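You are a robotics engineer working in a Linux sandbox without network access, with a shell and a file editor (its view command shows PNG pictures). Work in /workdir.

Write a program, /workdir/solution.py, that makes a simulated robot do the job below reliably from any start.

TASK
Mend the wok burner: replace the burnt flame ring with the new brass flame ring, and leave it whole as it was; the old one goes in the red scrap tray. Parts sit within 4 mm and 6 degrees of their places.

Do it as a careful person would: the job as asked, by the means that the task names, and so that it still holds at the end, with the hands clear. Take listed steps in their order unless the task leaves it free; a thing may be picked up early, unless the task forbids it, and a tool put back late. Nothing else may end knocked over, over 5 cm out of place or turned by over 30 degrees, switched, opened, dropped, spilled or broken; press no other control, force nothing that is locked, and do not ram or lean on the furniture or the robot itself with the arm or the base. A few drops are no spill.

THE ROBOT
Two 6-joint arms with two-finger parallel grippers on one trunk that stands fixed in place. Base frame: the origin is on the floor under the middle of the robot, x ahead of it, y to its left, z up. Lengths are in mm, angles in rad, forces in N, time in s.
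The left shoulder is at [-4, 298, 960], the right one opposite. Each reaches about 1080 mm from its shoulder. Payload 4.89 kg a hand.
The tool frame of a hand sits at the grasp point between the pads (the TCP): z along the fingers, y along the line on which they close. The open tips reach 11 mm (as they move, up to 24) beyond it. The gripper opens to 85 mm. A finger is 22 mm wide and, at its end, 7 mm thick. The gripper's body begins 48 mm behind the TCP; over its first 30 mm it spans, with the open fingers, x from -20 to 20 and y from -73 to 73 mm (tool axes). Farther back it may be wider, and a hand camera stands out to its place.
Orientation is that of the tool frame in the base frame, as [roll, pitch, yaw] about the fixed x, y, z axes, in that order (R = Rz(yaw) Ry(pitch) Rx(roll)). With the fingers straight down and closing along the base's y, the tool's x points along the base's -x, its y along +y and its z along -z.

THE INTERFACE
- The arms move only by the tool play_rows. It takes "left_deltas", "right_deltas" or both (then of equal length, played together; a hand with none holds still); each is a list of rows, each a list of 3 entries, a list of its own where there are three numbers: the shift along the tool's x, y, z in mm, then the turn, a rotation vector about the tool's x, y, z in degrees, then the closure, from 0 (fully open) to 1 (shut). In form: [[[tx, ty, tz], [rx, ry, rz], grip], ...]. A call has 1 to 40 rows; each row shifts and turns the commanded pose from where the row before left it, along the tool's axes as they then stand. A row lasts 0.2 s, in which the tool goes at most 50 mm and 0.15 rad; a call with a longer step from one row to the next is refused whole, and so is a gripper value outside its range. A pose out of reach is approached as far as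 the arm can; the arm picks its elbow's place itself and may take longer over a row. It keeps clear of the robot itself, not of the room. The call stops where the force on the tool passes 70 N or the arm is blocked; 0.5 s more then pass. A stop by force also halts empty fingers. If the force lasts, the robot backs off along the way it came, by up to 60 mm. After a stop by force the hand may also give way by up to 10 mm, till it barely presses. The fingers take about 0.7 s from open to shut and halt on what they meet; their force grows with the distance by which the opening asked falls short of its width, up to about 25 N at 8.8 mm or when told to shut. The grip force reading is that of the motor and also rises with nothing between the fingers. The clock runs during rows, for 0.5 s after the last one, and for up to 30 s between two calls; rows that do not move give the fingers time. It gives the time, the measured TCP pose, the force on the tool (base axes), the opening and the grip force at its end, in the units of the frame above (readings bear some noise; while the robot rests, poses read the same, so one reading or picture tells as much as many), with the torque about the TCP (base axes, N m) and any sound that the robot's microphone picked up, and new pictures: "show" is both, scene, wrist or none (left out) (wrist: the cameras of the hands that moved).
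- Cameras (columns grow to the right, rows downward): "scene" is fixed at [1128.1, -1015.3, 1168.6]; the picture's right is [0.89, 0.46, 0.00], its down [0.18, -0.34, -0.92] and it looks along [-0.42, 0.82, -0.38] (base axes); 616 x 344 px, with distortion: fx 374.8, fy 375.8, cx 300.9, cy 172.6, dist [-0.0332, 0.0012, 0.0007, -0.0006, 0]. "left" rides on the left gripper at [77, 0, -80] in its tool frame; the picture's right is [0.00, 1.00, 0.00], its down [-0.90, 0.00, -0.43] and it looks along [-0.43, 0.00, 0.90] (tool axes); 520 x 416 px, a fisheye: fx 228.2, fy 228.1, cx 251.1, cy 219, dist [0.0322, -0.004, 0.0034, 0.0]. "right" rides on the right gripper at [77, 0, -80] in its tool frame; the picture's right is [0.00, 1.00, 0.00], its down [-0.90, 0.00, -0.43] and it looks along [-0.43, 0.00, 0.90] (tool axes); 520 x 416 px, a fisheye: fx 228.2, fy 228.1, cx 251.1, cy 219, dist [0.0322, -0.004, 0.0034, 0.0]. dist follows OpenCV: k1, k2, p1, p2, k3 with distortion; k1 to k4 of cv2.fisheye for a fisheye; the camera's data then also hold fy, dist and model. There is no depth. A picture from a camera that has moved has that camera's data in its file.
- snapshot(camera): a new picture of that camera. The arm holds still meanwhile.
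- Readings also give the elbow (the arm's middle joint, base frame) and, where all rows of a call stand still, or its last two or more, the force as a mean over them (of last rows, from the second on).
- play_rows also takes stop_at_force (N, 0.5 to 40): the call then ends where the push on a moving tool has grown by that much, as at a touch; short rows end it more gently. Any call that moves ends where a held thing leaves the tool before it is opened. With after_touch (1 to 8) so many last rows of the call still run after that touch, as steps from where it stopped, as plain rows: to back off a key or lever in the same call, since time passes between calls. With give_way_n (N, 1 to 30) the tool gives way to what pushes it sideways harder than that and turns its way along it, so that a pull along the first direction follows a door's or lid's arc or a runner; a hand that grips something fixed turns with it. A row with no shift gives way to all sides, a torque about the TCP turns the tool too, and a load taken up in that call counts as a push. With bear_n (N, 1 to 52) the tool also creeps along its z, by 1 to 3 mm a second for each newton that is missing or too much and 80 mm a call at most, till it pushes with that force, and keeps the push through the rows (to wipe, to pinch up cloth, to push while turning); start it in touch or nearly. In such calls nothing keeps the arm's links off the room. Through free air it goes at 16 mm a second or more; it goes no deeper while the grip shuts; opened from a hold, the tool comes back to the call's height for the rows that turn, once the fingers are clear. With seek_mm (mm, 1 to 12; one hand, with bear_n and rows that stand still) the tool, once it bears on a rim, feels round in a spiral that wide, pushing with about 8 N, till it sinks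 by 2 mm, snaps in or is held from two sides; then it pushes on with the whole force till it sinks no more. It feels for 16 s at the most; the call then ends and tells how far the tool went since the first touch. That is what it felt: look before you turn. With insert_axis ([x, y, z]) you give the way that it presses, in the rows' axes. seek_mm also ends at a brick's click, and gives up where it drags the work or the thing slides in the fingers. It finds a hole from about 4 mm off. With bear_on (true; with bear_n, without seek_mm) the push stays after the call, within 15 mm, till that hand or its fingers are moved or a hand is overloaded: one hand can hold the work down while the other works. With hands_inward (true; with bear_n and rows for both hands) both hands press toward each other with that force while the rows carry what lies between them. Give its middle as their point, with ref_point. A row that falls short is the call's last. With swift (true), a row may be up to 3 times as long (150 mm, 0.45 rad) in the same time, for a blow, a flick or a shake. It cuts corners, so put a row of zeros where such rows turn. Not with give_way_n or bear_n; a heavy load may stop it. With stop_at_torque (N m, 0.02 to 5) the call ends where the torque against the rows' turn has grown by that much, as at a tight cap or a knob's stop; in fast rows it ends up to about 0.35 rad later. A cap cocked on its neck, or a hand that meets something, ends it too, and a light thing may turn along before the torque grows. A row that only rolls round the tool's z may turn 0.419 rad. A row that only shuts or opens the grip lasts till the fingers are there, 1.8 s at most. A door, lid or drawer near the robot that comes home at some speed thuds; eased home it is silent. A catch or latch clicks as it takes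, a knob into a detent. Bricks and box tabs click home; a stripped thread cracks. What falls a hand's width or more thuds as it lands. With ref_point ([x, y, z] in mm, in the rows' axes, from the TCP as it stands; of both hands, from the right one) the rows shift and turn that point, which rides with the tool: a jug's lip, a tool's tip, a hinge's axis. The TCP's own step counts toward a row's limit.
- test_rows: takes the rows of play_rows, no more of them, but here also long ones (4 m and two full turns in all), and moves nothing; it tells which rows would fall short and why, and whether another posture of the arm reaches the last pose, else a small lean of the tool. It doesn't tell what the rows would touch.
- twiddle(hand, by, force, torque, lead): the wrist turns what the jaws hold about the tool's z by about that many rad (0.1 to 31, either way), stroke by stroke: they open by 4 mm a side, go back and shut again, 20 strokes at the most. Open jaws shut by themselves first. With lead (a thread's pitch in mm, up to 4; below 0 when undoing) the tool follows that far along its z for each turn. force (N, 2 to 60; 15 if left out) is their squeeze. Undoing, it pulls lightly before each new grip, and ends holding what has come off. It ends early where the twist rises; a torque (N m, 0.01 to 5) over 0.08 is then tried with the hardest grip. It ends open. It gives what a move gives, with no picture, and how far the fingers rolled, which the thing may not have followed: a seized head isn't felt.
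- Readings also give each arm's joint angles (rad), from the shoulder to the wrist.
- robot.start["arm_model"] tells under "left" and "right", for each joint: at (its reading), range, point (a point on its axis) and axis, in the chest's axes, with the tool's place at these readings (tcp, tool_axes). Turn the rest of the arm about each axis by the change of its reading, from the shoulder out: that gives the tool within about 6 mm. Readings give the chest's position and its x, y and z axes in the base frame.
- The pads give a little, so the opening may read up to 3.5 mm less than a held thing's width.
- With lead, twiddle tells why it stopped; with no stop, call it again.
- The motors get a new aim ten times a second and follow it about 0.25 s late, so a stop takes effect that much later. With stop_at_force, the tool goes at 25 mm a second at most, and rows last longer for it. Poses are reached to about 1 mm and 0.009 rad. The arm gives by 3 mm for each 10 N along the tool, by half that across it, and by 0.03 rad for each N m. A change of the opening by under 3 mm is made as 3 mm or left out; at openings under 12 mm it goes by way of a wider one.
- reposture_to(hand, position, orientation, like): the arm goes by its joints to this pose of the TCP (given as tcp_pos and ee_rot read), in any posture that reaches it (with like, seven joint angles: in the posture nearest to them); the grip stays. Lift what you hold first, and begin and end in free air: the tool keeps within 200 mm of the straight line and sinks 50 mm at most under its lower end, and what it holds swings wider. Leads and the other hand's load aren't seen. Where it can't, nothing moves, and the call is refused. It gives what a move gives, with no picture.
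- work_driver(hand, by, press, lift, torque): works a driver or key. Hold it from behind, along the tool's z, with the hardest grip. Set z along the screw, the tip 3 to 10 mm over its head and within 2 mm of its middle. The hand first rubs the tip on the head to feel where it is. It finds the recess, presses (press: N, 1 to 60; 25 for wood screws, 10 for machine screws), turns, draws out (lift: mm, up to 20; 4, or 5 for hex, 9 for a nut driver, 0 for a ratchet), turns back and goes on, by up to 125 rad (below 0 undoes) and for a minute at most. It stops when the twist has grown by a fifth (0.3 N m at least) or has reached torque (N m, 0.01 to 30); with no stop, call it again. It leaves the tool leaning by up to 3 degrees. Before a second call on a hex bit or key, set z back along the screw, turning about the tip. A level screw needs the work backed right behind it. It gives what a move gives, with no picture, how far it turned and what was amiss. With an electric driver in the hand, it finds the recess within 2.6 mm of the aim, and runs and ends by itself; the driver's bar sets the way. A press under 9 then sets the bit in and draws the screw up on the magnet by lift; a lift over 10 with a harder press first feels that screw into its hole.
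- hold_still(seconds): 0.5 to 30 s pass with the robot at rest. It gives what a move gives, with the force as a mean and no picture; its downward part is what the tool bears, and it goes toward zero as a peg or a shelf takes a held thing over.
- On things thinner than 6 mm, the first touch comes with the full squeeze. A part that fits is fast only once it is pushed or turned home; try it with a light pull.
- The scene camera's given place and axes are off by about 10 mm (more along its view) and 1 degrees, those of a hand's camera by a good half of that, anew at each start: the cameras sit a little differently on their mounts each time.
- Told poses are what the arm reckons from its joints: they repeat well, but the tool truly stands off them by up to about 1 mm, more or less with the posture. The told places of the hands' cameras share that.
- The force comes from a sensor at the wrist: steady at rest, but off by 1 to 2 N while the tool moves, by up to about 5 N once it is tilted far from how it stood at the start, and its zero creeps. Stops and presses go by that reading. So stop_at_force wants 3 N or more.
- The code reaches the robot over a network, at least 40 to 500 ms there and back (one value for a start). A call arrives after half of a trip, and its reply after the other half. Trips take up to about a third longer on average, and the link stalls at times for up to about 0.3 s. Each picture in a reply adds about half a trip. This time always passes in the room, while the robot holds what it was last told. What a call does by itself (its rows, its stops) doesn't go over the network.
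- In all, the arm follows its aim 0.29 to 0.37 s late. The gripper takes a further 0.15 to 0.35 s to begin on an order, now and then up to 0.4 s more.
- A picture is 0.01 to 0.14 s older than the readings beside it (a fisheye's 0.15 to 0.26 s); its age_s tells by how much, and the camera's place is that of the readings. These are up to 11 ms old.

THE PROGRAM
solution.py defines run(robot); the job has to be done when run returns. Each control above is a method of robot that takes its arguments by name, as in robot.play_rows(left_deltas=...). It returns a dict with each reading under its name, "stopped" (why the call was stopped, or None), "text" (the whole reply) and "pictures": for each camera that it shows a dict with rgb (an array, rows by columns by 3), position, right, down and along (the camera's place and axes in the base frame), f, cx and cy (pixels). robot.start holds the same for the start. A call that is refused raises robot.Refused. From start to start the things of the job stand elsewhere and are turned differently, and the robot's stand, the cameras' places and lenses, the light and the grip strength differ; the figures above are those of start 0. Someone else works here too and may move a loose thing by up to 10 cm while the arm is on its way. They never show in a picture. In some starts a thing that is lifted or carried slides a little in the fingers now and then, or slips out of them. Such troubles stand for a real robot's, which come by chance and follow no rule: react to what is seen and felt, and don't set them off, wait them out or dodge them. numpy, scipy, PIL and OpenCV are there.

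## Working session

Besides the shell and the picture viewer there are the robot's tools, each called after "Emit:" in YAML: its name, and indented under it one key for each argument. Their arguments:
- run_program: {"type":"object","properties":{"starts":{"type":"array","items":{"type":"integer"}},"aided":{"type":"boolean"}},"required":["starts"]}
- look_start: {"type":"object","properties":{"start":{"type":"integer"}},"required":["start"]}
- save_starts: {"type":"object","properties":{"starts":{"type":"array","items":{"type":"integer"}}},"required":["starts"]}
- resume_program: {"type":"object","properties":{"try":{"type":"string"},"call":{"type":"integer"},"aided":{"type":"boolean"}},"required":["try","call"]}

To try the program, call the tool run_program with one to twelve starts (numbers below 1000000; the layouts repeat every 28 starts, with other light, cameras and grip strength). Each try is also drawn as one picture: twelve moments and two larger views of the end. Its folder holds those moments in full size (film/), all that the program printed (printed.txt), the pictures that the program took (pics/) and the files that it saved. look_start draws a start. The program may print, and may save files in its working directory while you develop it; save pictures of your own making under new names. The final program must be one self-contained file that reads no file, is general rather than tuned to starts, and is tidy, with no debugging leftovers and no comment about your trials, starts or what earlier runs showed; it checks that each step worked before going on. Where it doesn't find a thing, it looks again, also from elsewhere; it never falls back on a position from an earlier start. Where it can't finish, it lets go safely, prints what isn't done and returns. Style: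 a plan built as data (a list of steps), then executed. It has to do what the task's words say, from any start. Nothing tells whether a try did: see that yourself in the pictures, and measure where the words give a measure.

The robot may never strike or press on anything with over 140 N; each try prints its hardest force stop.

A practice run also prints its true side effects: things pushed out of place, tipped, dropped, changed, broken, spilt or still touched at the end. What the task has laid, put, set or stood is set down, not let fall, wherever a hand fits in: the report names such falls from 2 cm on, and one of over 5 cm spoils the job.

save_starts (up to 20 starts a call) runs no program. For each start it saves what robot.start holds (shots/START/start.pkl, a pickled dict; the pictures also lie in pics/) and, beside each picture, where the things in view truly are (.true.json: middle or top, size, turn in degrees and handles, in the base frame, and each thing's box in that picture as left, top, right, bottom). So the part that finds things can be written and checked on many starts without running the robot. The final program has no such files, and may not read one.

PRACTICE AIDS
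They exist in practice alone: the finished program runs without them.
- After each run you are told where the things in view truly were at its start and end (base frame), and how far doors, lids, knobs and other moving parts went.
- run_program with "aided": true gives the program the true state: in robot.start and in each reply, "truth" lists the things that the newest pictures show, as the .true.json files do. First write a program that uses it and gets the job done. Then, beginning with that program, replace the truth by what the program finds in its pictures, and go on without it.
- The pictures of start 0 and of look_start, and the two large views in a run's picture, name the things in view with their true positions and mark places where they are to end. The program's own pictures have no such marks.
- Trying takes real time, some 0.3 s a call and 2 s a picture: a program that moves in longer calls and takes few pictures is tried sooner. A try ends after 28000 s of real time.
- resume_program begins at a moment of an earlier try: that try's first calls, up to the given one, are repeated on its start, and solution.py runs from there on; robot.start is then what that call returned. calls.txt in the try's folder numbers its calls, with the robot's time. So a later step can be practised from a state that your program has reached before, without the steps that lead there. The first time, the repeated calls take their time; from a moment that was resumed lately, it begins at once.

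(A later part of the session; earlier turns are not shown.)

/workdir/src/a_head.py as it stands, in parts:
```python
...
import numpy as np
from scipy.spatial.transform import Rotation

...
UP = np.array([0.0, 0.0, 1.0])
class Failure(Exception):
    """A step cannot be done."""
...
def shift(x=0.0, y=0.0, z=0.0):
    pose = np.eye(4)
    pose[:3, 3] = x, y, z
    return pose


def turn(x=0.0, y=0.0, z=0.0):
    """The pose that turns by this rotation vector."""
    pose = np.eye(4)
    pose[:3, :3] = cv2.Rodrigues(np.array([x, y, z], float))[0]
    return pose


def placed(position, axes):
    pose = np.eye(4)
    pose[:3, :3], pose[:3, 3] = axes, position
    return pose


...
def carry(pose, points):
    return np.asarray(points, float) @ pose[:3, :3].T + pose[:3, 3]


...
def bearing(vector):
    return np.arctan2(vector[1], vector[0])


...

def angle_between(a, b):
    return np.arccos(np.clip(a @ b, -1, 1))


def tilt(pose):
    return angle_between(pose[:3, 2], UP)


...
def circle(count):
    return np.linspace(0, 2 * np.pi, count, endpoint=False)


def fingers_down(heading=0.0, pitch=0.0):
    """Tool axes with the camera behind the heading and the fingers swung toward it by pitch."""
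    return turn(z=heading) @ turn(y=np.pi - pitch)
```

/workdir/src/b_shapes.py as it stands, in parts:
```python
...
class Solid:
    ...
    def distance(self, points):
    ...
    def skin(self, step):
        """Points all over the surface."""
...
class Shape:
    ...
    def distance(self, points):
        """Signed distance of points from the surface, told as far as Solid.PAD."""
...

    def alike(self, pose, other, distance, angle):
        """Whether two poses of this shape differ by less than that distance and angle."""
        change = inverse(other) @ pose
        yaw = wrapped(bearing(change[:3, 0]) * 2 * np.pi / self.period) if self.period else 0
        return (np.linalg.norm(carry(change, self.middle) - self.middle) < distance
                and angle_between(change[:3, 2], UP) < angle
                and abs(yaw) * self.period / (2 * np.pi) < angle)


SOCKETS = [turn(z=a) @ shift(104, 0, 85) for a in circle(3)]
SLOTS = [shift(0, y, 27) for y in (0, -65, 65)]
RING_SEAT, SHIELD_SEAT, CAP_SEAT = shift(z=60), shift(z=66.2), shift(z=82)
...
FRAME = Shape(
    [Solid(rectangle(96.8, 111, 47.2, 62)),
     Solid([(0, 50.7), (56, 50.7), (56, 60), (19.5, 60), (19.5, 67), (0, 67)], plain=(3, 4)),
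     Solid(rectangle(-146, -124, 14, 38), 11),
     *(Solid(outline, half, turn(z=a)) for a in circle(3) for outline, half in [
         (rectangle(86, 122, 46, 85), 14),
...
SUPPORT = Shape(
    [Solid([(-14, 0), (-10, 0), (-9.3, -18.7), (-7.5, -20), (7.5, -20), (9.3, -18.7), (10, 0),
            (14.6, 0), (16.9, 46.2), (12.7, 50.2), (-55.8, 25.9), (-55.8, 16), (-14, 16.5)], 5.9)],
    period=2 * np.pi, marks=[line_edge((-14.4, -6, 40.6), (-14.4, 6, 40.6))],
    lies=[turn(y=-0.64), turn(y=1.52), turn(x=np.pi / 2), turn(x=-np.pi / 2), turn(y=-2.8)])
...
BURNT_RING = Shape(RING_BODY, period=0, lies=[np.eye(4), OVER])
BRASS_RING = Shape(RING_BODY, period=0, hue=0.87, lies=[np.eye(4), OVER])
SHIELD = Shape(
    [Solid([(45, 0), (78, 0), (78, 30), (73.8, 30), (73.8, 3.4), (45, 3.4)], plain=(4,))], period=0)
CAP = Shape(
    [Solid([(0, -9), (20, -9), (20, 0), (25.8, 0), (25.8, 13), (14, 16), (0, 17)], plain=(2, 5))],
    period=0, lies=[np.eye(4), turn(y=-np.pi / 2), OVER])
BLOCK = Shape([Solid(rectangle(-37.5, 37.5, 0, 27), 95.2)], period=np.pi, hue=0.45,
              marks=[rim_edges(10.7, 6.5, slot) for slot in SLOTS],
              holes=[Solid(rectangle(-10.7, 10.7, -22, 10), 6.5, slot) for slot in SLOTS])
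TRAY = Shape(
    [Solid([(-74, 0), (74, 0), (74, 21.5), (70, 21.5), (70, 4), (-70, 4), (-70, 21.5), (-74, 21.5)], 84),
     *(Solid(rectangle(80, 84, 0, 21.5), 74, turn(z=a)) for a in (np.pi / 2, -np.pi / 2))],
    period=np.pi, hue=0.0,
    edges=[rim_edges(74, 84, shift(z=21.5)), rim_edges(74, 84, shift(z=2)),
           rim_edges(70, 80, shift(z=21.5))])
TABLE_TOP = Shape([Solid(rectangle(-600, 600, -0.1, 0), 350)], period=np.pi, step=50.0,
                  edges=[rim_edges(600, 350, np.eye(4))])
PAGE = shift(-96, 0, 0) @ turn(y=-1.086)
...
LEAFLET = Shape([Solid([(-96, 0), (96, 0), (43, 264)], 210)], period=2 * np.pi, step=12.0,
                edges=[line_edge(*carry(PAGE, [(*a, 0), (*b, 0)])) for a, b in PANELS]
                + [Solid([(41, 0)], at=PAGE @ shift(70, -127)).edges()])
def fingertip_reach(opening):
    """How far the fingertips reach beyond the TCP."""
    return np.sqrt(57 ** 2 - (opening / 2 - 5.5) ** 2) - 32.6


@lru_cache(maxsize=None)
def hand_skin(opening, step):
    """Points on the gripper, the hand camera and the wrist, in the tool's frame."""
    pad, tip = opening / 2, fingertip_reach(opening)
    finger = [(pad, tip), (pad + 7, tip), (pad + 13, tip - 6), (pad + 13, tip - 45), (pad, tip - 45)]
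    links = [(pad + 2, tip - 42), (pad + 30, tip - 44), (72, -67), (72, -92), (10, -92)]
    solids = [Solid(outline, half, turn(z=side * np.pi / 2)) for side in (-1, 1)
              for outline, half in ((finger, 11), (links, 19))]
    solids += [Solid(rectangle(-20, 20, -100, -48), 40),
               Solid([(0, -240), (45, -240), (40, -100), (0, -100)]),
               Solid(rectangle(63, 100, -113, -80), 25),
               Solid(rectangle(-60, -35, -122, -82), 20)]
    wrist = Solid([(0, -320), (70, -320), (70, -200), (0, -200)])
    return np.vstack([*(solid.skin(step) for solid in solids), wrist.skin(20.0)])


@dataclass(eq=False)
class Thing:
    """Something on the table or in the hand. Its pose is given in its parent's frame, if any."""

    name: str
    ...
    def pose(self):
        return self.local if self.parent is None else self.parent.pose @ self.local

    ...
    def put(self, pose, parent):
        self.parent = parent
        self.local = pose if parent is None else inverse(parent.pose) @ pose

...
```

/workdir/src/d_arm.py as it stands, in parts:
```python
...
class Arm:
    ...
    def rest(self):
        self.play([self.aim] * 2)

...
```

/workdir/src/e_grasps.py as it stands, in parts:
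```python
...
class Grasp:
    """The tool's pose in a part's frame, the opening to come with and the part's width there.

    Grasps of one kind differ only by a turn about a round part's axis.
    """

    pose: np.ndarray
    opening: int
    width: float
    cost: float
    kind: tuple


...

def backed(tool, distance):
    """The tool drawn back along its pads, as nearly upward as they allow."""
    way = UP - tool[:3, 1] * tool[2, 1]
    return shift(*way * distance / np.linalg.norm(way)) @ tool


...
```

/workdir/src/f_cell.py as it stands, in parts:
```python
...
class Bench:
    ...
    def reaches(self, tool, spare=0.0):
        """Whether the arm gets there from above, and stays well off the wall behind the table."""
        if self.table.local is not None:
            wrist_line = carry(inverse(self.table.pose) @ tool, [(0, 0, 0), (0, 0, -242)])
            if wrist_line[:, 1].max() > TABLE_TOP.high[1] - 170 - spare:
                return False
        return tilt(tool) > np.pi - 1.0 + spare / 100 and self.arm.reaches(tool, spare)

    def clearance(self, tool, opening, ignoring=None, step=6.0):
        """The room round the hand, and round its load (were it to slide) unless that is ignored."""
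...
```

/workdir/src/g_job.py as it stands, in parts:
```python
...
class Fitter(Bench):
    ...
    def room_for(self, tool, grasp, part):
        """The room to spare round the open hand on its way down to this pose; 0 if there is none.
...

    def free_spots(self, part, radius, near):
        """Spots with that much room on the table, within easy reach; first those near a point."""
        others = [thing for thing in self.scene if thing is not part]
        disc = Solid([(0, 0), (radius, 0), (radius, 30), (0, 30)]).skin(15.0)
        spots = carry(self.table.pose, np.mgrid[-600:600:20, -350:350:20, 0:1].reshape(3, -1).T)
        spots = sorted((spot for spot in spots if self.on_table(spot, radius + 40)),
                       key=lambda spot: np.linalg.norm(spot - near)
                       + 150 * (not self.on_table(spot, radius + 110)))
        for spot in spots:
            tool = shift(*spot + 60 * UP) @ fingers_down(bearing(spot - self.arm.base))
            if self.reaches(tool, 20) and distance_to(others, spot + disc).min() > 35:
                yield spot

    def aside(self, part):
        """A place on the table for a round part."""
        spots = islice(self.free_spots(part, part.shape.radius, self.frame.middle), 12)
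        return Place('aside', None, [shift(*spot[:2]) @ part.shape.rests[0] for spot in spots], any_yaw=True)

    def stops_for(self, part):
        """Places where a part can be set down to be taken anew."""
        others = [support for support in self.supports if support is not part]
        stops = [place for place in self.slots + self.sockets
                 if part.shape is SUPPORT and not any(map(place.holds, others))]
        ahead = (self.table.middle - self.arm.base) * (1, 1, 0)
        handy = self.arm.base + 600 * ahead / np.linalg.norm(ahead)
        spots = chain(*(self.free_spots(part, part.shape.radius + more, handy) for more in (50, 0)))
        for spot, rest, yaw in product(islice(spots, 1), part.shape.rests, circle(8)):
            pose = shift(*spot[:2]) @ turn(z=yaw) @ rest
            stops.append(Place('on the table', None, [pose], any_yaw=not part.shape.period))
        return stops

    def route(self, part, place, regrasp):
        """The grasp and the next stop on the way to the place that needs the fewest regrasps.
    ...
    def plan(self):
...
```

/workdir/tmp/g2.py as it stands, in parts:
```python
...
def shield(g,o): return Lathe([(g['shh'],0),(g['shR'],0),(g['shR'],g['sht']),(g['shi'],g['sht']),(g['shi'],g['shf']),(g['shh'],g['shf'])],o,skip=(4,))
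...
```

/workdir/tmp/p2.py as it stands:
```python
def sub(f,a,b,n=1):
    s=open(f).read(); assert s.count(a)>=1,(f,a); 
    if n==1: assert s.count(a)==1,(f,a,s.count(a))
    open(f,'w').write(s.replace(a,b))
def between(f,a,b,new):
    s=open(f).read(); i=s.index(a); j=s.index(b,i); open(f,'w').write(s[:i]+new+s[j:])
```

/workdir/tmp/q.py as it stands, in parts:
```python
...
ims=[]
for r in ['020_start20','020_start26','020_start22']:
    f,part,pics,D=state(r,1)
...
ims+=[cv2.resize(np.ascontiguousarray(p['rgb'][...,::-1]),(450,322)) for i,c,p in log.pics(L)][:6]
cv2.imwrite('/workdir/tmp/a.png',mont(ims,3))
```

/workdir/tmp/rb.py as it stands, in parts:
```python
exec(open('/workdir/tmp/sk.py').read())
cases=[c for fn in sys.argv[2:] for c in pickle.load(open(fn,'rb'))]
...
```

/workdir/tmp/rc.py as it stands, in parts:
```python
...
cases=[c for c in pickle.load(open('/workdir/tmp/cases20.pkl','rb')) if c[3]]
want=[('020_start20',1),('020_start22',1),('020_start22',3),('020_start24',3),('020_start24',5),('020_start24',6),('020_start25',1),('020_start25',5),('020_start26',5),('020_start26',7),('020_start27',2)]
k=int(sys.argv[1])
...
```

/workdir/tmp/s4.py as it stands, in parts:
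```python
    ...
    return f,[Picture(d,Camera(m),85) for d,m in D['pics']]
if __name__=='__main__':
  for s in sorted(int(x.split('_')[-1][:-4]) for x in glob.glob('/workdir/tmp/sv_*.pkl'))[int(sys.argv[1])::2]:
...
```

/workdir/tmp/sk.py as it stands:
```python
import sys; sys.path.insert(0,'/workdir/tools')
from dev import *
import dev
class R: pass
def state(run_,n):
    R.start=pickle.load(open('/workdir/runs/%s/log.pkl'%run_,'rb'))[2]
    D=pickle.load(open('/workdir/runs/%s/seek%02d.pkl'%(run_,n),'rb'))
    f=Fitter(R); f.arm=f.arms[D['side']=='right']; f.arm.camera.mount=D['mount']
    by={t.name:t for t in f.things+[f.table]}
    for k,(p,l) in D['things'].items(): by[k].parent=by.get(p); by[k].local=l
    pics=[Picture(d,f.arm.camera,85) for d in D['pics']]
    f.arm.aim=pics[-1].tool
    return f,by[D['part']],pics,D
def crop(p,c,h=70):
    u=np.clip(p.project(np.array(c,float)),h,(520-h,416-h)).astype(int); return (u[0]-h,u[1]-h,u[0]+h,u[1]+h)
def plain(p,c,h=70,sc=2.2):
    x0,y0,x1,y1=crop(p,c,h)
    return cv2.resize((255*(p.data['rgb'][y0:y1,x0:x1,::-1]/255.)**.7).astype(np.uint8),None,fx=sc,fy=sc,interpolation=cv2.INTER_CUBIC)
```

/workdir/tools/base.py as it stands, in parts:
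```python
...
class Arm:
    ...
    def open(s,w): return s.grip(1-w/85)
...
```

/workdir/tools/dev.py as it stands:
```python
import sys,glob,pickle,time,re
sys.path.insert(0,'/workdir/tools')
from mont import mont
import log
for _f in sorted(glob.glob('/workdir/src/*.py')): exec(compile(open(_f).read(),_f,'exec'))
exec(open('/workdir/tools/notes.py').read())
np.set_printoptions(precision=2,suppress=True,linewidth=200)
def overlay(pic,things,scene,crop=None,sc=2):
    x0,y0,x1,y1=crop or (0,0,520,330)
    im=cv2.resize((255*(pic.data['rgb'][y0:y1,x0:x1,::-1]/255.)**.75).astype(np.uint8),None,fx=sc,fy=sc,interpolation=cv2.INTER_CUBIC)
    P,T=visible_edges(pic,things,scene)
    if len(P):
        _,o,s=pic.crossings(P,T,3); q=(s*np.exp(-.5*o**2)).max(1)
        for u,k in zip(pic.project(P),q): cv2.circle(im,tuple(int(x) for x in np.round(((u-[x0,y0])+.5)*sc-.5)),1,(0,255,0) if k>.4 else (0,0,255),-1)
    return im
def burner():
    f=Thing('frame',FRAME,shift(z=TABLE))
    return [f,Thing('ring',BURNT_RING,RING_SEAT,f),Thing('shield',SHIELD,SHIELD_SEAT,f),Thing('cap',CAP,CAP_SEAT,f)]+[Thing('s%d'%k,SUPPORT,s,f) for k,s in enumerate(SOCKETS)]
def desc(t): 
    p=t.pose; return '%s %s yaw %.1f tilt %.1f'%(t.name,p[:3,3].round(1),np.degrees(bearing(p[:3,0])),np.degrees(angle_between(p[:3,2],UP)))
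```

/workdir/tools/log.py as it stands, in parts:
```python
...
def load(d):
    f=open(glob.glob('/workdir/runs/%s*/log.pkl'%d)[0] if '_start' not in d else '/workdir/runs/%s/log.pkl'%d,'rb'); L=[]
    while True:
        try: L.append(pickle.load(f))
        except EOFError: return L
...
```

```bash
cd /workdir && cat > tmp/drops.py <<'EOF'
# resting poses of dropped parts, from my own rough model of the things
exec(open('/workdir/tmp/sk.py').read())
import mujoco
def q(P): x,y,z,w=Rotation.from_matrix(P[:3,:3]).as_quat(); return 'pos="%f %f %f" quat="%f %f %f %f"'%(*(P[:3,3]/1000),w,x,y,z)
def box(P,a,b,c): return '<geom type="box" size="%f %f %f" %s/>'%(a/1000,b/1000,c/1000,q(P))
def cyl(P,r,z0,z1): return '<geom type="cylinder" size="%f %f" %s/>'%(r/1000,(z1-z0)/2000,q(P@shift(z=(z0+z1)/2)))
def ring(P,r0,r1,z0,z1,n=20): return ''.join(box(P@turn(z=a)@shift((r0+r1)/2,0,(z0+z1)/2),(r1-r0)/2,(r0+r1)/2*np.tan(np.pi/n),(z1-z0)/2) for a in circle(n))
PIECES=[[(-10,0),(-9.3,-18.7),(-7.5,-20),(7.5,-20),(9.3,-18.7),(10,0)],[(-14,0),(14.6,0),(16.9,46.2),(12.7,50.2),(-14,40.6)],[(-14,40.6),(-55.8,25.9),(-55.8,16),(-14,16.5)]]
ASSET=''.join('<mesh name="m%d" vertex="%s"/>'%(k,' '.join('%f %f %f'%(x/1000,y/1000,z/1000) for x,z in p for y in (-5.9,5.9))) for k,p in enumerate(PIECES))
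def geoms(s,P):
    if s is SUPPORT: return ''.join('<geom type="mesh" mesh="m%d" %s/>'%(k,q(P)) for k in range(3))
    if s is CAP: return cyl(P,20,-9,0)+cyl(P,25.8,0,13)+cyl(P,14,13,16.5)
    if s is SHIELD: return ring(P,45,78,0,3.4,24)+ring(P,73.8,78,0,30,24)
    if s in (BURNT_RING,BRASS_RING): return ring(P,21.5,44,0,22)+ring(P,40,52,0,6.3)
    if s is BLOCK: return box(P@shift(z=13.5),37.5,95,13.5)
    if s is TRAY: return box(P@shift(z=2),74,84,2)+''.join(box(P@shift(x,0,11),2,84,10.5) for x in (-72,72))+''.join(box(P@shift(0,y,11),74,2,10.5) for y in (-82,82))
    if s is FRAME: return ring(P,96.8,111,47.2,62)+cyl(P,56,50.7,60)+cyl(P,19.5,60,67)+box(P@shift(-135,0,26),11,11,12)+''.join(box(P@turn(z=a)@shift(104,0,65.5),18,14,19.5)+box(P@turn(z=a)@shift(70,0,46),20,7,4.4)+box(P@turn(z=a)@shift(114,0,23),8,8,23) for a in circle(3))
    if s is LEAFLET: return box(P@PAGE@shift(150,0,-1),150,210,1)
def drop(f,part,T,v,w):
    xml='<mujoco><option timestep="0.001"/><default><geom friction="0.5" density="5000"/></default><asset>%s</asset><worldbody><geom type="plane" size="5 5 .1" pos="0 0 0.74"/>%s<body %s><freejoint/>%s</body></worldbody></mujoco>'%(ASSET,''.join(geoms(t.shape,t.pose) for t in f.scene if t is not part),q(T),geoms(part.shape,np.eye(4)))
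    m=mujoco.MjModel.from_xml_string(xml); d=mujoco.MjData(m); d.qvel[:3]=v; d.qvel[3:]=w
    mujoco.mj_step(m,d,2000)
    w_,x,y,z=d.qpos[3:]; return placed(d.qpos[:3]*1000,Rotation.from_quat([x,y,z,w_]).as_matrix())
def setup(r,n,stage):
    f,_,pics,D=state(r,n)
    for s,k in zip(f.supports,SOCKETS): s.parent,s.local=f.frame,k
    f.cap.parent,f.cap.local=f.frame,CAP_SEAT
    for s,k in list(zip(f.supports,SLOTS))[:stage]: s.parent,s.local=f.block,k
    part=[*f.supports,f.cap,f.shield,f.burnt_ring,f.brass_ring][stage]
    if stage>3: f.cap.put(f.aside(f.cap).poses[0],None)
    if stage>4: f.shield.put(f.aside(f.shield).poses[0],None)
    if stage>5: f.burnt_ring.parent,f.burnt_ring.local=f.tray,shift(z=4)
    goal=f.block.pose@SLOTS[stage] if stage<3 else f.aside(part).poses[0] if stage<5 else f.tray.pose if stage==5 else f.frame.pose@RING_SEAT
    return f,part,goal
if __name__=='__main__':
    rng=np.random.default_rng(0); out=[]
    for r in ('020_start20','020_start22','020_start24'):
        for stage in range(7):
            f,part,goal=setup(r,1,stage); a=part.pose
            for k in range(20 if stage<4 else 10):
                s=rng.random()**1.5; T=shift(*(goal-a)[:3,3]*s*(1,1,0))@a
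                T[2,3]=max(a[2,3],goal[2,3])+55
                T=T@turn(z=s*rng.normal())@turn(*rng.normal(size=3)*0.1)
                v=(goal-a)[:3,3]*(1,1,0); v=v/np.linalg.norm(v)*0.15*rng.random()
                P=drop(f,part,T,v,rng.normal(size=3)*3)
                out.append((r,stage,P))
            print(r,part.name,[(round(np.degrees(tilt(P))),round(carry(P,part.shape.middle)[2]-740)) for _,s,P in out[-(20 if stage<4 else 10):]])
    pickle.dump(out,open('/workdir/tmp/rest.pkl','wb'))
EOF
time python tmp/drops.py
```

```text
020_start20 pan support 1 [(87, 35), (127, 19), (90, 6), (90, 33), (90, 6), (90, 33), (90, 6), (67, 15), (87, 35), (90, 6), (73, 100), (90, 6), (90, 6), (37, 21), (87, 35), (90, 6), (90, 6), (90, 33), (160, 22), (90, 6)]
020_start20 pan support 2 [(87, 35), (90, 6), (87, 35), (90, 6), (138, 21), (31, 98), (90, 6), (160, 22), (90, 6), (87, 35), (121, 17), (90, 6), (87, 35), (64, 17), (160, 22), (87, 35), (90, 6), (89, 22), (90, 6), (37, 21)]
020_start20 pan support 3 [(57, 94), (100, 97), (90, 6), (90, 6), (130, 95), (90, 6), (62, 87), (90, 6), (69, 94), (90, 6), (90, 6), (75, 102), (111, 100), (37, 21), (90, 6), (88, 95), (90, 33), (87, 105), (12, 102), (56, 43)]
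020_start20 burner cap [(18, 95), (0, 95), (31, 95), (0, 86), (55, 103), (0, 95), (0, 95), (0, 95), (162, 16), (0, 95), (0, 95), (29, 94), (11, 95), (42, 95), (56, 103), (36, 101), (0, 95), (0, 13), (0, 95), (90, 26)]
020_start20 wind shield [(0, 15), (0, 15), (27, 76), (15, 94), (0, 100), (27, 76), (34, 57), (32, 54), (0, 15), (8, 85)]
020_start20 burnt flame ring [(13, 27), (18, 32), (22, 90), (11, 88), (161, 29), (18, 86), (160, 30), (18, 87), (0, 16), (160, 30)]
020_start20 brass flame ring [(0, 11), (20, 89), (180, 11), (56, 50), (0, 11), (0, 11), (0, 11), (0, 11), (0, 11), (0, 11)]
020_start22 pan support 1 [(90, 6), (90, 6), (37, 21), (90, 6), (90, 6), (85, 2), (90, 33), (128, 19), (118, 16), (90, 6), (90, 6), (90, 6), (90, 6), (90, 6), (160, 22), (87, 35), (90, 6), (90, 33), (90, 33), (87, 95)]
020_start22 pan support 2 [(66, 16), (90, 6), (160, 22), (160, 22), (37, 21), (90, 9), (101, 24), (90, 6), (160, 22), (90, 6), (116, 16), (90, 6), (90, 6), (90, 6), (90, 6), (90, 33), (87, 35), (90, 6), (90, 6), (88, 25)]
020_start22 pan support 3 [(90, 6), (90, 33), (136, 21), (24, 109), (160, 22), (62, 87), (90, 33), (160, 22), (76, 101), (82, 101), (88, 95), (90, 6), (75, 104), (37, 21), (40, 105), (87, 35), (54, 98), (40, 105), (77, 91), (88, 95)]
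020_start22 burner cap [(0, 13), (0, 95), (161, 16), (0, 13), (0, 13), (0, 95), (49, 24), (51, 94), (12, 95), (57, 96), (0, 95), (56, 103), (0, 86), (0, 13), (12, 95), (0, 95), (0, 13), (54, 102), (80, 88), (0, 13)]Traceback (most recent call last):
  File "/workdir/tmp/drops.py", line 39, in <module>
    f,part,goal=setup(r,1,stage); a=part.pose
                ~~~~~^^^^^^^^^^^
  File "/workdir/tmp/drops.py", line 33, in setup
    goal=f.block.pose@SLOTS[stage] if stage<3 else f.aside(part).poses[0] if stage<5 else f.tray.pose if stage==5 else f.frame.pose@RING_SEAT
                                                   ~~~~~~~~~~~~~~~~~~~^^^
IndexError: list index out of range

real	0m14.009s
user	0m13.978s
sys	0m0.208s
```

```bash
cd /workdir && cat > tmp/t1.py <<'EOF'
exec(open('/workdir/tmp/drops.py').read().split("if __name__")[0])
f,part,goal=setup('020_start22',1,3)
for t in f.things+[f.table]: print(desc(t))
print(f.arm.side,f.arm.base,goal[:3,3])
print(len(list(f.free_spots(f.shield,78,f.frame.middle))))
EOF
python tmp/t1.py; head -20 runs/020_start22/notes.txt | cut -c1-200
```

```text
burner frame [783.8 362.5 740.2] yaw 86.7 tilt 0.1
burnt flame ring [783.8 362.5 800.2] yaw 86.7 tilt 0.1
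wind shield [783.8 362.5 806.4] yaw 86.7 tilt 0.1
burner cap [783.8 362.5 822.2] yaw 86.7 tilt 0.1
pan support 1 [490.7 399.7 766.8] yaw 90.0 tilt 0.0
pan support 2 [555.7 399.7 766.8] yaw 90.0 tilt 0.0
pan support 3 [425.7 399.7 766.8] yaw 90.0 tilt 0.0
slotted block [490.7 399.7 739.8] yaw 90.0 tilt 0.0
brass flame ring [539.6 243.7 739.7] yaw -0.0 tilt 0.0
scrap tray [1024.   334.   740.5] yaw 159.2 tilt 0.1
leaflet [674.9 657.6 741.2] yaw 82.0 tilt 0.1
table [771.9 470.2 738.7] yaw 0.1 tilt 0.1
left [ 60.  420.1 960.2] [651.93 480.08 749.  ]
0
[4] search burner frame [0.62, 0.63, 0.56, 0.3] <782.6 352.9 742.9|-0.0 -0.1 -153.5>
[9] mount <7.6 0.7 3.2|0.2 0.1 -0.2> ['<783.7 362.0 740.0|0.0 0.0 -153.3>']
[9] mount <1.3 -1.3 -3.9|-0.4 0.2 -0.3> ['<783.7 362.0 740.0|-0.0 0.0 -153.3>']
[9] search slotted block [0.92, 0.46, 0.22, 0.29] <490.4 399.3 740.4|0.0 0.0 89.9>
[9] search brass flame ring [0.83, 0.41, 0.25, 0.18] <539.8 243.4 740.4|0.0 0.0 0.0>
[9] search scrap tray [0.65, 0.49, 0.52, 0.34] <1023.8 333.5 740.0|-0.1 -0.1 160.0>
[9] mount <7.5 0.5 3.5|0.2 0.1 -0.2> ['<783.7 362.0 739.8|0.0 0.0 -153.4>', '<490.3 399.4 740.0|0.0 0.0 89.9>', '<539.6 243.5 740.0|0.0 0.0 -0.0>', '<1023.6 333.6 740.2|-0.0 -0.0 159.9>']
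[9] mount <0.8 -1.7 -5.3|-0.5 0.1 -0.4> ['<783.7 362.0 740.1|0.0 -0.0 -153.4>', '<490.3 399.4 740.2|-0.0 -0.0 89.9>', '<539.7 243.5 739.9|-0.0 0.0 -0.0>', '<1023.6 333.6 739.9|-0.0 -0.0 159.9>']
[9] search leaflet [0.79, 0.58, 0.58, 0.63] <674.8 658.4 740.3|-0.1 -0.0 82.0>
[9] search table [0.46, 0.43, 0.8, 0.29] <771.9 470.2 738.7|0.1 0.1 0.1>
[15] mount <8.3 0.5 3.4|0.2 0.0 -0.2> ['<783.6 362.3 739.9|0.0 0.0 -153.3>', '<490.5 399.4 739.8|-0.0 0.0 90.0>', '<539.8 243.5 740.1|0.0 0.0 -0.0>', '<1024.5 333.3 740.3|-0.0 -0.0 160.1>']
[15] track burner frame 0.78 <0.1 0.0 -0.0|-0.0 0.0 0.1>
[15] == put the pan support 1 in the slotted block
[15] route in the slotted block [3.1 0. ] <0.0 0.0 27.0|0.0 0.0 0.0>
[17] track burner frame 0.86 <-0.3 0.1 0.2|0.1 -0.0 -0.0>
[17] confirm pan support 1 0.7 <-0.2 0.3 -0.0|0.3 0.0 0.4>
[17] take pan support 1 [3.1 0. ] -1.62
[21] grip 12.0 [-1.1  0.1  0. ] <-0.0 0.2 -0.2|0.0 -0.2 0.2>
[26] held pan support 1 1 60.5 0.81 <0.1 0.2 0.0|0.1 0.2 0.0>
[30] held pan support 1 2 58.8 0.8 <0.1 0.2 0.0|0.3 0.1 0.0>
```

```bash
cd /workdir && cp -r src tmp/bak2 && cat > tmp/e1.py <<'EOF'
exec(open('/workdir/tmp/p2.py').read())
A,B,C,D,E,F,G=['/workdir/src/'+n+'.py' for n in 'a_head b_shapes c_vision d_arm e_grasps f_cell g_job'.split()]
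sub(A,"from scipy.spatial.transform import Rotation","from scipy.spatial import cKDTree\nfrom scipy.spatial.transform import Rotation")
sub(A,'''def angle_between(a, b):''','''def unit(vector):
    return vector / (np.linalg.norm(vector) + 1e-12)


def angle_between(a, b):''')
sub(B,'''    def alike(self, pose, other''','''    def normal(self, point):
        steps = 1.5 * np.eye(3)
        return unit(self.distance(point + steps) - self.distance(point - steps))

    def alike(self, pose, other''')
sub(E,'''def backed(tool, distance):''','''@lru_cache(maxsize=None)
def pinches_of(shape):
    """Loose grasps by any two opposite spots, for a part that lies awkwardly."""
    grasps, depths = [], np.arange(76.0)
    for k in np.random.default_rng(0).permutation(len(shape.skin))[:500]:
        point, inward = shape.skin[k], -shape.normal(shape.skin[k])
        inside = shape.distance(point + depths[:, None] * inward) < 0
        for width in depths[1:][inside[:-1] & ~inside[1:]]:
            if shape.normal(point + width * inward) @ inward < 0.9:
                continue
            middle = point + width / 2 * inward
            axes = turn(z=bearing(inward)) @ turn(y=angle_between(inward, UP)) @ turn(x=np.pi / 2)
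            for angle, depth in product(circle(12) + k, (2, 8)):
                pose = shift(*middle) @ axes @ turn(y=angle) @ shift(z=depth - fingertip_reach(width))
                cost = np.linalg.norm(middle - shape.middle) / 30 - depth / 10
                grasps.append(Grasp(pose, int(width) + 10, width, cost, None))
    return grasps


def backed(tool, distance):''')
sub(E,"    Grasps of one kind differ only by a turn about a round part's axis.\n","    Grasps of one kind differ only by a turn about a round part's axis. A loose one has no kind.\n")
between(G,"    def free_spots(","    def aside(",'''    def pinch_for(self, part):
        """The best loose grasp of a part where it lies."""
        def frees(grasp):
            tool, shut = part.pose @ grasp.pose, hand_skin(int(grasp.width) + 3, 4.0)
            return (part.distance(carry(tool, shut)).min() > -0.5
                    and self.clearance(tool, grasp.width, part, 4.0) > 0
                    and self.room_for(tool, grasp, None))

        pinches = [grasp for grasp in pinches_of(part.shape) if tilt(part.pose @ grasp.pose) > np.pi - 1]
        pinches.sort(key=lambda grasp: grasp.cost - tilt(part.pose @ grasp.pose))
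        for grasp in filter(frees, pinches):
            return grasp
        raise Failure(f'the fingers cannot get at the {part.name}')

    def free_spots(self, part, wanted, near):
        """Spots for a part on the table, within easy reach; first those near a point that have the
        wanted room round them."""
        others = [carry(thing.pose, thing.shape.skin) for thing in self.scene if thing is not part]
        grid = np.mgrid[-600:600:20, -350:350:20, 0:1].reshape(3, -1).T
        spots = carry(self.table.pose, grid)
        room = cKDTree(np.vstack(others)[:, :2]).query(spots[:, :2])[0] - part.shape.radius
        edge = (TABLE_TOP.high - abs(grid))[:, :2].min(1) - part.shape.radius
        cost = (np.linalg.norm(spots - near, axis=1)
                + 20 * np.maximum(wanted - room, 0) + 3 * np.maximum(wanted + 60 - edge, 0))
        for k in np.argsort(cost):
            tool = shift(*spots[k] + 60 * UP) @ fingers_down(bearing(spots[k] - self.arm.base))
            if room[k] > 10 and edge[k] > 15 and self.reaches(tool, 20):
                yield spots[k]

    def handy_spot(self, part):
        """A spot on the table at which the hand can get at a part from many sides."""
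        ahead = unit((self.table.middle - self.arm.base) * (1, 1, 0))
        for spot in self.free_spots(part, 85, self.arm.base + 600 * ahead):
            return spot
        raise Failure('there is no room on the table')

''')
sub(G,"self.free_spots(part, part.shape.radius, self.frame.middle), 12)","self.free_spots(part, 35, self.frame.middle), 12)")
between(G,"        ahead = (self.table.middle - self.arm.base) * (1, 1, 0)\n        handy","            pose = shift(*spot[:2]) @ turn(z=yaw)",'''        spot = self.handy_spot(part)
        for rest, yaw in product(part.shape.rests, circle(8)):
''')
EOF
python tmp/e1.py && python tmp/drops.py | tail -12
cat > tmp/t2.py <<'EOF'
exec(open('/workdir/tmp/drops.py').read().split("if __name__")[0])
dev.note=lambda *a:None
R_=pickle.load(open('/workdir/tmp/rest.pkl','rb')); last=None; res=[]
sel=[int(x) for x in sys.argv[2:]]
for i,(r,stage,P) in list(enumerate(R_))[int(sys.argv[1])::2]:
    if sel and stage not in sel: continue
    if (r,stage)!=last: f,part,goal=setup(r,1,stage); last=r,stage; step=f.plan()[stage]
    part.put(P,f.table)
    if carry(P,part.shape.skin)[:,2].min()<735: continue
    t=time.time(); place=step.place or f.aside(part)
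    try: g,stop=f.route(part,place,False); out='route '+stop.name
    except Failure:
        t1=time.time()-t
        try: g=f.pinch_for(part); out='pinch w%.0f cost %.1f lean %.0f (route %.0fs)'%(g.width,g.cost,180-np.degrees(tilt(P@g.pose)),t1)
        except Failure: out='NONE'
    if not out.startswith('route') or time.time()-t>8: print(i,r[4:],part.name,round(np.degrees(tilt(P))),'h',round(part.middle[2]-740),'r',round(np.linalg.norm((part.middle-f.frame.pose[:3,3])[:2])),out,'%.0fs'%(time.time()-t),flush=True)
    res.append(out.split()[0])
print({k:res.count(k) for k in set(res)})
EOF
(timeout 560 python tmp/t2.py 0 > tmp/o0.txt 2>&1 & timeout 560 python tmp/t2.py 1 > tmp/o1.txt 2>&1; wait); sort -n tmp/o0.txt tmp/o1.txt
```

```text
020_start20 pan support 1 [(87, 35), (127, 19), (90, 6), (90, 33), (90, 6), (90, 33), (90, 6), (67, 15), (87, 35), (90, 6), (73, 100), (90, 6), (90, 6), (37, 21), (87, 35), (90, 6), (90, 6), (90, 33), (160, 22), (90, 6)]
020_start20 pan support 2 [(87, 35), (90, 6), (87, 35), (90, 6), (138, 21), (31, 98), (90, 6), (160, 22), (90, 6), (87, 35), (121, 17), (90, 6), (87, 35), (64, 17), (160, 22), (87, 35), (90, 6), (89, 22), (90, 6), (37, 21)]
020_start20 pan support 3 [(57, 94), (100, 97), (90, 6), (90, 6), (130, 95), (90, 6), (62, 87), (90, 6), (69, 94), (90, 6), (90, 6), (75, 102), (111, 100), (37, 21), (90, 6), (88, 95), (90, 33), (87, 105), (12, 102), (56, 43)]
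020_start20 burner cap [(18, 95), (0, 95), (31, 95), (0, 86), (55, 103), (0, 95), (0, 95), (0, 95), (162, 16), (0, 95), (0, 95), (29, 94), (11, 95), (42, 95), (56, 103), (36, 101), (0, 95), (0, 13), (0, 95), (90, 26)]
020_start20 wind shield [(0, 15), (0, 15), (27, 76), (15, 94), (0, 100), (27, 76), (34, 57), (32, 54), (0, 15), (8, 85)]
020_start20 burnt flame ring [(13, 27), (18, 32), (22, 90), (11, 88), (161, 29), (18, 86), (160, 30), (18, 87), (0, 16), (160, 30)]
020_start20 brass flame ring [(0, 11), (20, 89), (180, 11), (56, 50), (0, 11), (0, 11), (0, 11), (0, 11), (0, 11), (0, 11)]
020_start22 pan support 1 [(90, 6), (90, 6), (37, 21), (90, 6), (90, 6), (85, 2), (90, 33), (128, 19), (118, 16), (90, 6), (90, 6), (90, 6), (90, 6), (90, 6), (160, 22), (87, 35), (90, 6), (90, 33), (90, 33), (87, 95)]
020_start22 pan support 2 [(66, 16), (90, 6), (160, 22), (160, 22), (37, 21), (90, 9), (101, 24), (90, 6), (160, 22), (90, 6), (116, 16), (90, 6), (90, 6), (90, 6), (90, 6), (90, 33), (87, 35), (90, 6), (90, 6), (88, 25)]
020_start22 pan support 3 [(90, 6), (90, 33), (136, 21), (24, 109), (160, 22), (62, 87), (90, 33), (160, 22), (76, 101), (82, 101), (88, 95), (90, 6), (75, 104), (37, 21), (40, 105), (87, 35), (54, 98), (40, 105), (77, 91), (88, 95)]
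020_start22 burner cap [(0, 13), (21, 95), (90, 26), (0, 13), (10, 13), (0, 95), (0, 13), (18, 95), (0, 95), (48, 95), (0, 95), (55, 103), (19, 94), (0, 13), (8, 98), (0, 95), (0, 13), (36, 100), (81, 88), (0, 13)]
                   ~~~~^^^^^^^^^^^^^^^^^^^^^^^^^^^^^^
                   ~~~~^^^^^^^^^^^^^^^^^^^^^^^^^^^^^^
    R_=pickle.load(open('/workdir/tmp/rest.pkl','rb')); last=None; res=[]
    R_=pickle.load(open('/workdir/tmp/rest.pkl','rb')); last=None; res=[]
  File "/workdir/tmp/t2.py", line 3, in <module>
  File "/workdir/tmp/t2.py", line 3, in <module>
FileNotFoundError: [Errno 2] No such file or directory: '/workdir/tmp/rest.pkl'
FileNotFoundError: [Errno 2] No such file or directory: '/workdir/tmp/rest.pkl'
Traceback (most recent call last):
Traceback (most recent call last):Traceback (most recent call last):
  File "/workdir/tmp/drops.py", line 39, in <module>
    f,part,goal=setup(r,1,stage); a=part.pose
                ~~~~~^^^^^^^^^^^
  File "/workdir/tmp/drops.py", line 33, in setup
    goal=f.block.pose@SLOTS[stage] if stage<3 else f.aside(part).poses[0] if stage<5 else f.tray.pose if stage==5 else f.frame.pose@RING_SEAT
                                                   ~~~~~~~~~~~~~~~~~~~^^^
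IndexError: list index out of range
```

```bash
cd /workdir && cat > tmp/map.py <<'EOF'
def draw(f,spots=(),sc=0.6,title=''):
    im=np.full((int(1800*sc),int(1700*sc),3),255,np.uint8)
    px=lambda p:(int((p[0]+100)*sc),int((900-p[1])*sc))
    for p in carry(f.table.pose,np.mgrid[-600:601:20,-350:351:20,0:1].reshape(3,-1).T):
        tool=shift(*p+60*UP)@fingers_down(bearing(p-f.arm.base))
        cv2.circle(im,px(p),1,(0,200,0) if f.reaches(tool,20) else (200,200,200),-1)
    for t in f.scene:
        for p in carry(t.pose,t.shape.skin): cv2.circle(im,px(p),1,(int(hash(t.name)%200),60,int(hash(t.name+'a')%255)),-1)
    for p in spots: cv2.circle(im,px(p),3,(0,0,255),-1)
    cv2.circle(im,px(f.arm.base),8,(0,0,0),-1); cv2.circle(im,px((0,0)),4,(0,0,0),-1); cv2.putText(im,title,(5,20),0,.6,(0,0,0),1)
    return im
EOF
cat > tmp/t1.py <<'EOF'
exec(open('/workdir/tmp/drops.py').read().split("if __name__")[0]); exec(open('/workdir/tmp/map.py').read())
f,part,goal=setup('020_start22',1,3); f.cap.put(goal,None)
cv2.imwrite('/workdir/tmp/a.png',draw(f,list(f.free_spots(f.shield,35,f.frame.middle)))[:600])
EOF
python tmp/t1.py; ls shots | head -40 | tr '\n' ' '
```

```text
0 1 10 11 12 13 14 15 16 17 18 19 2 20 21 22 23 24 25 26 27 3 4 5 6 7 8 9 
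```

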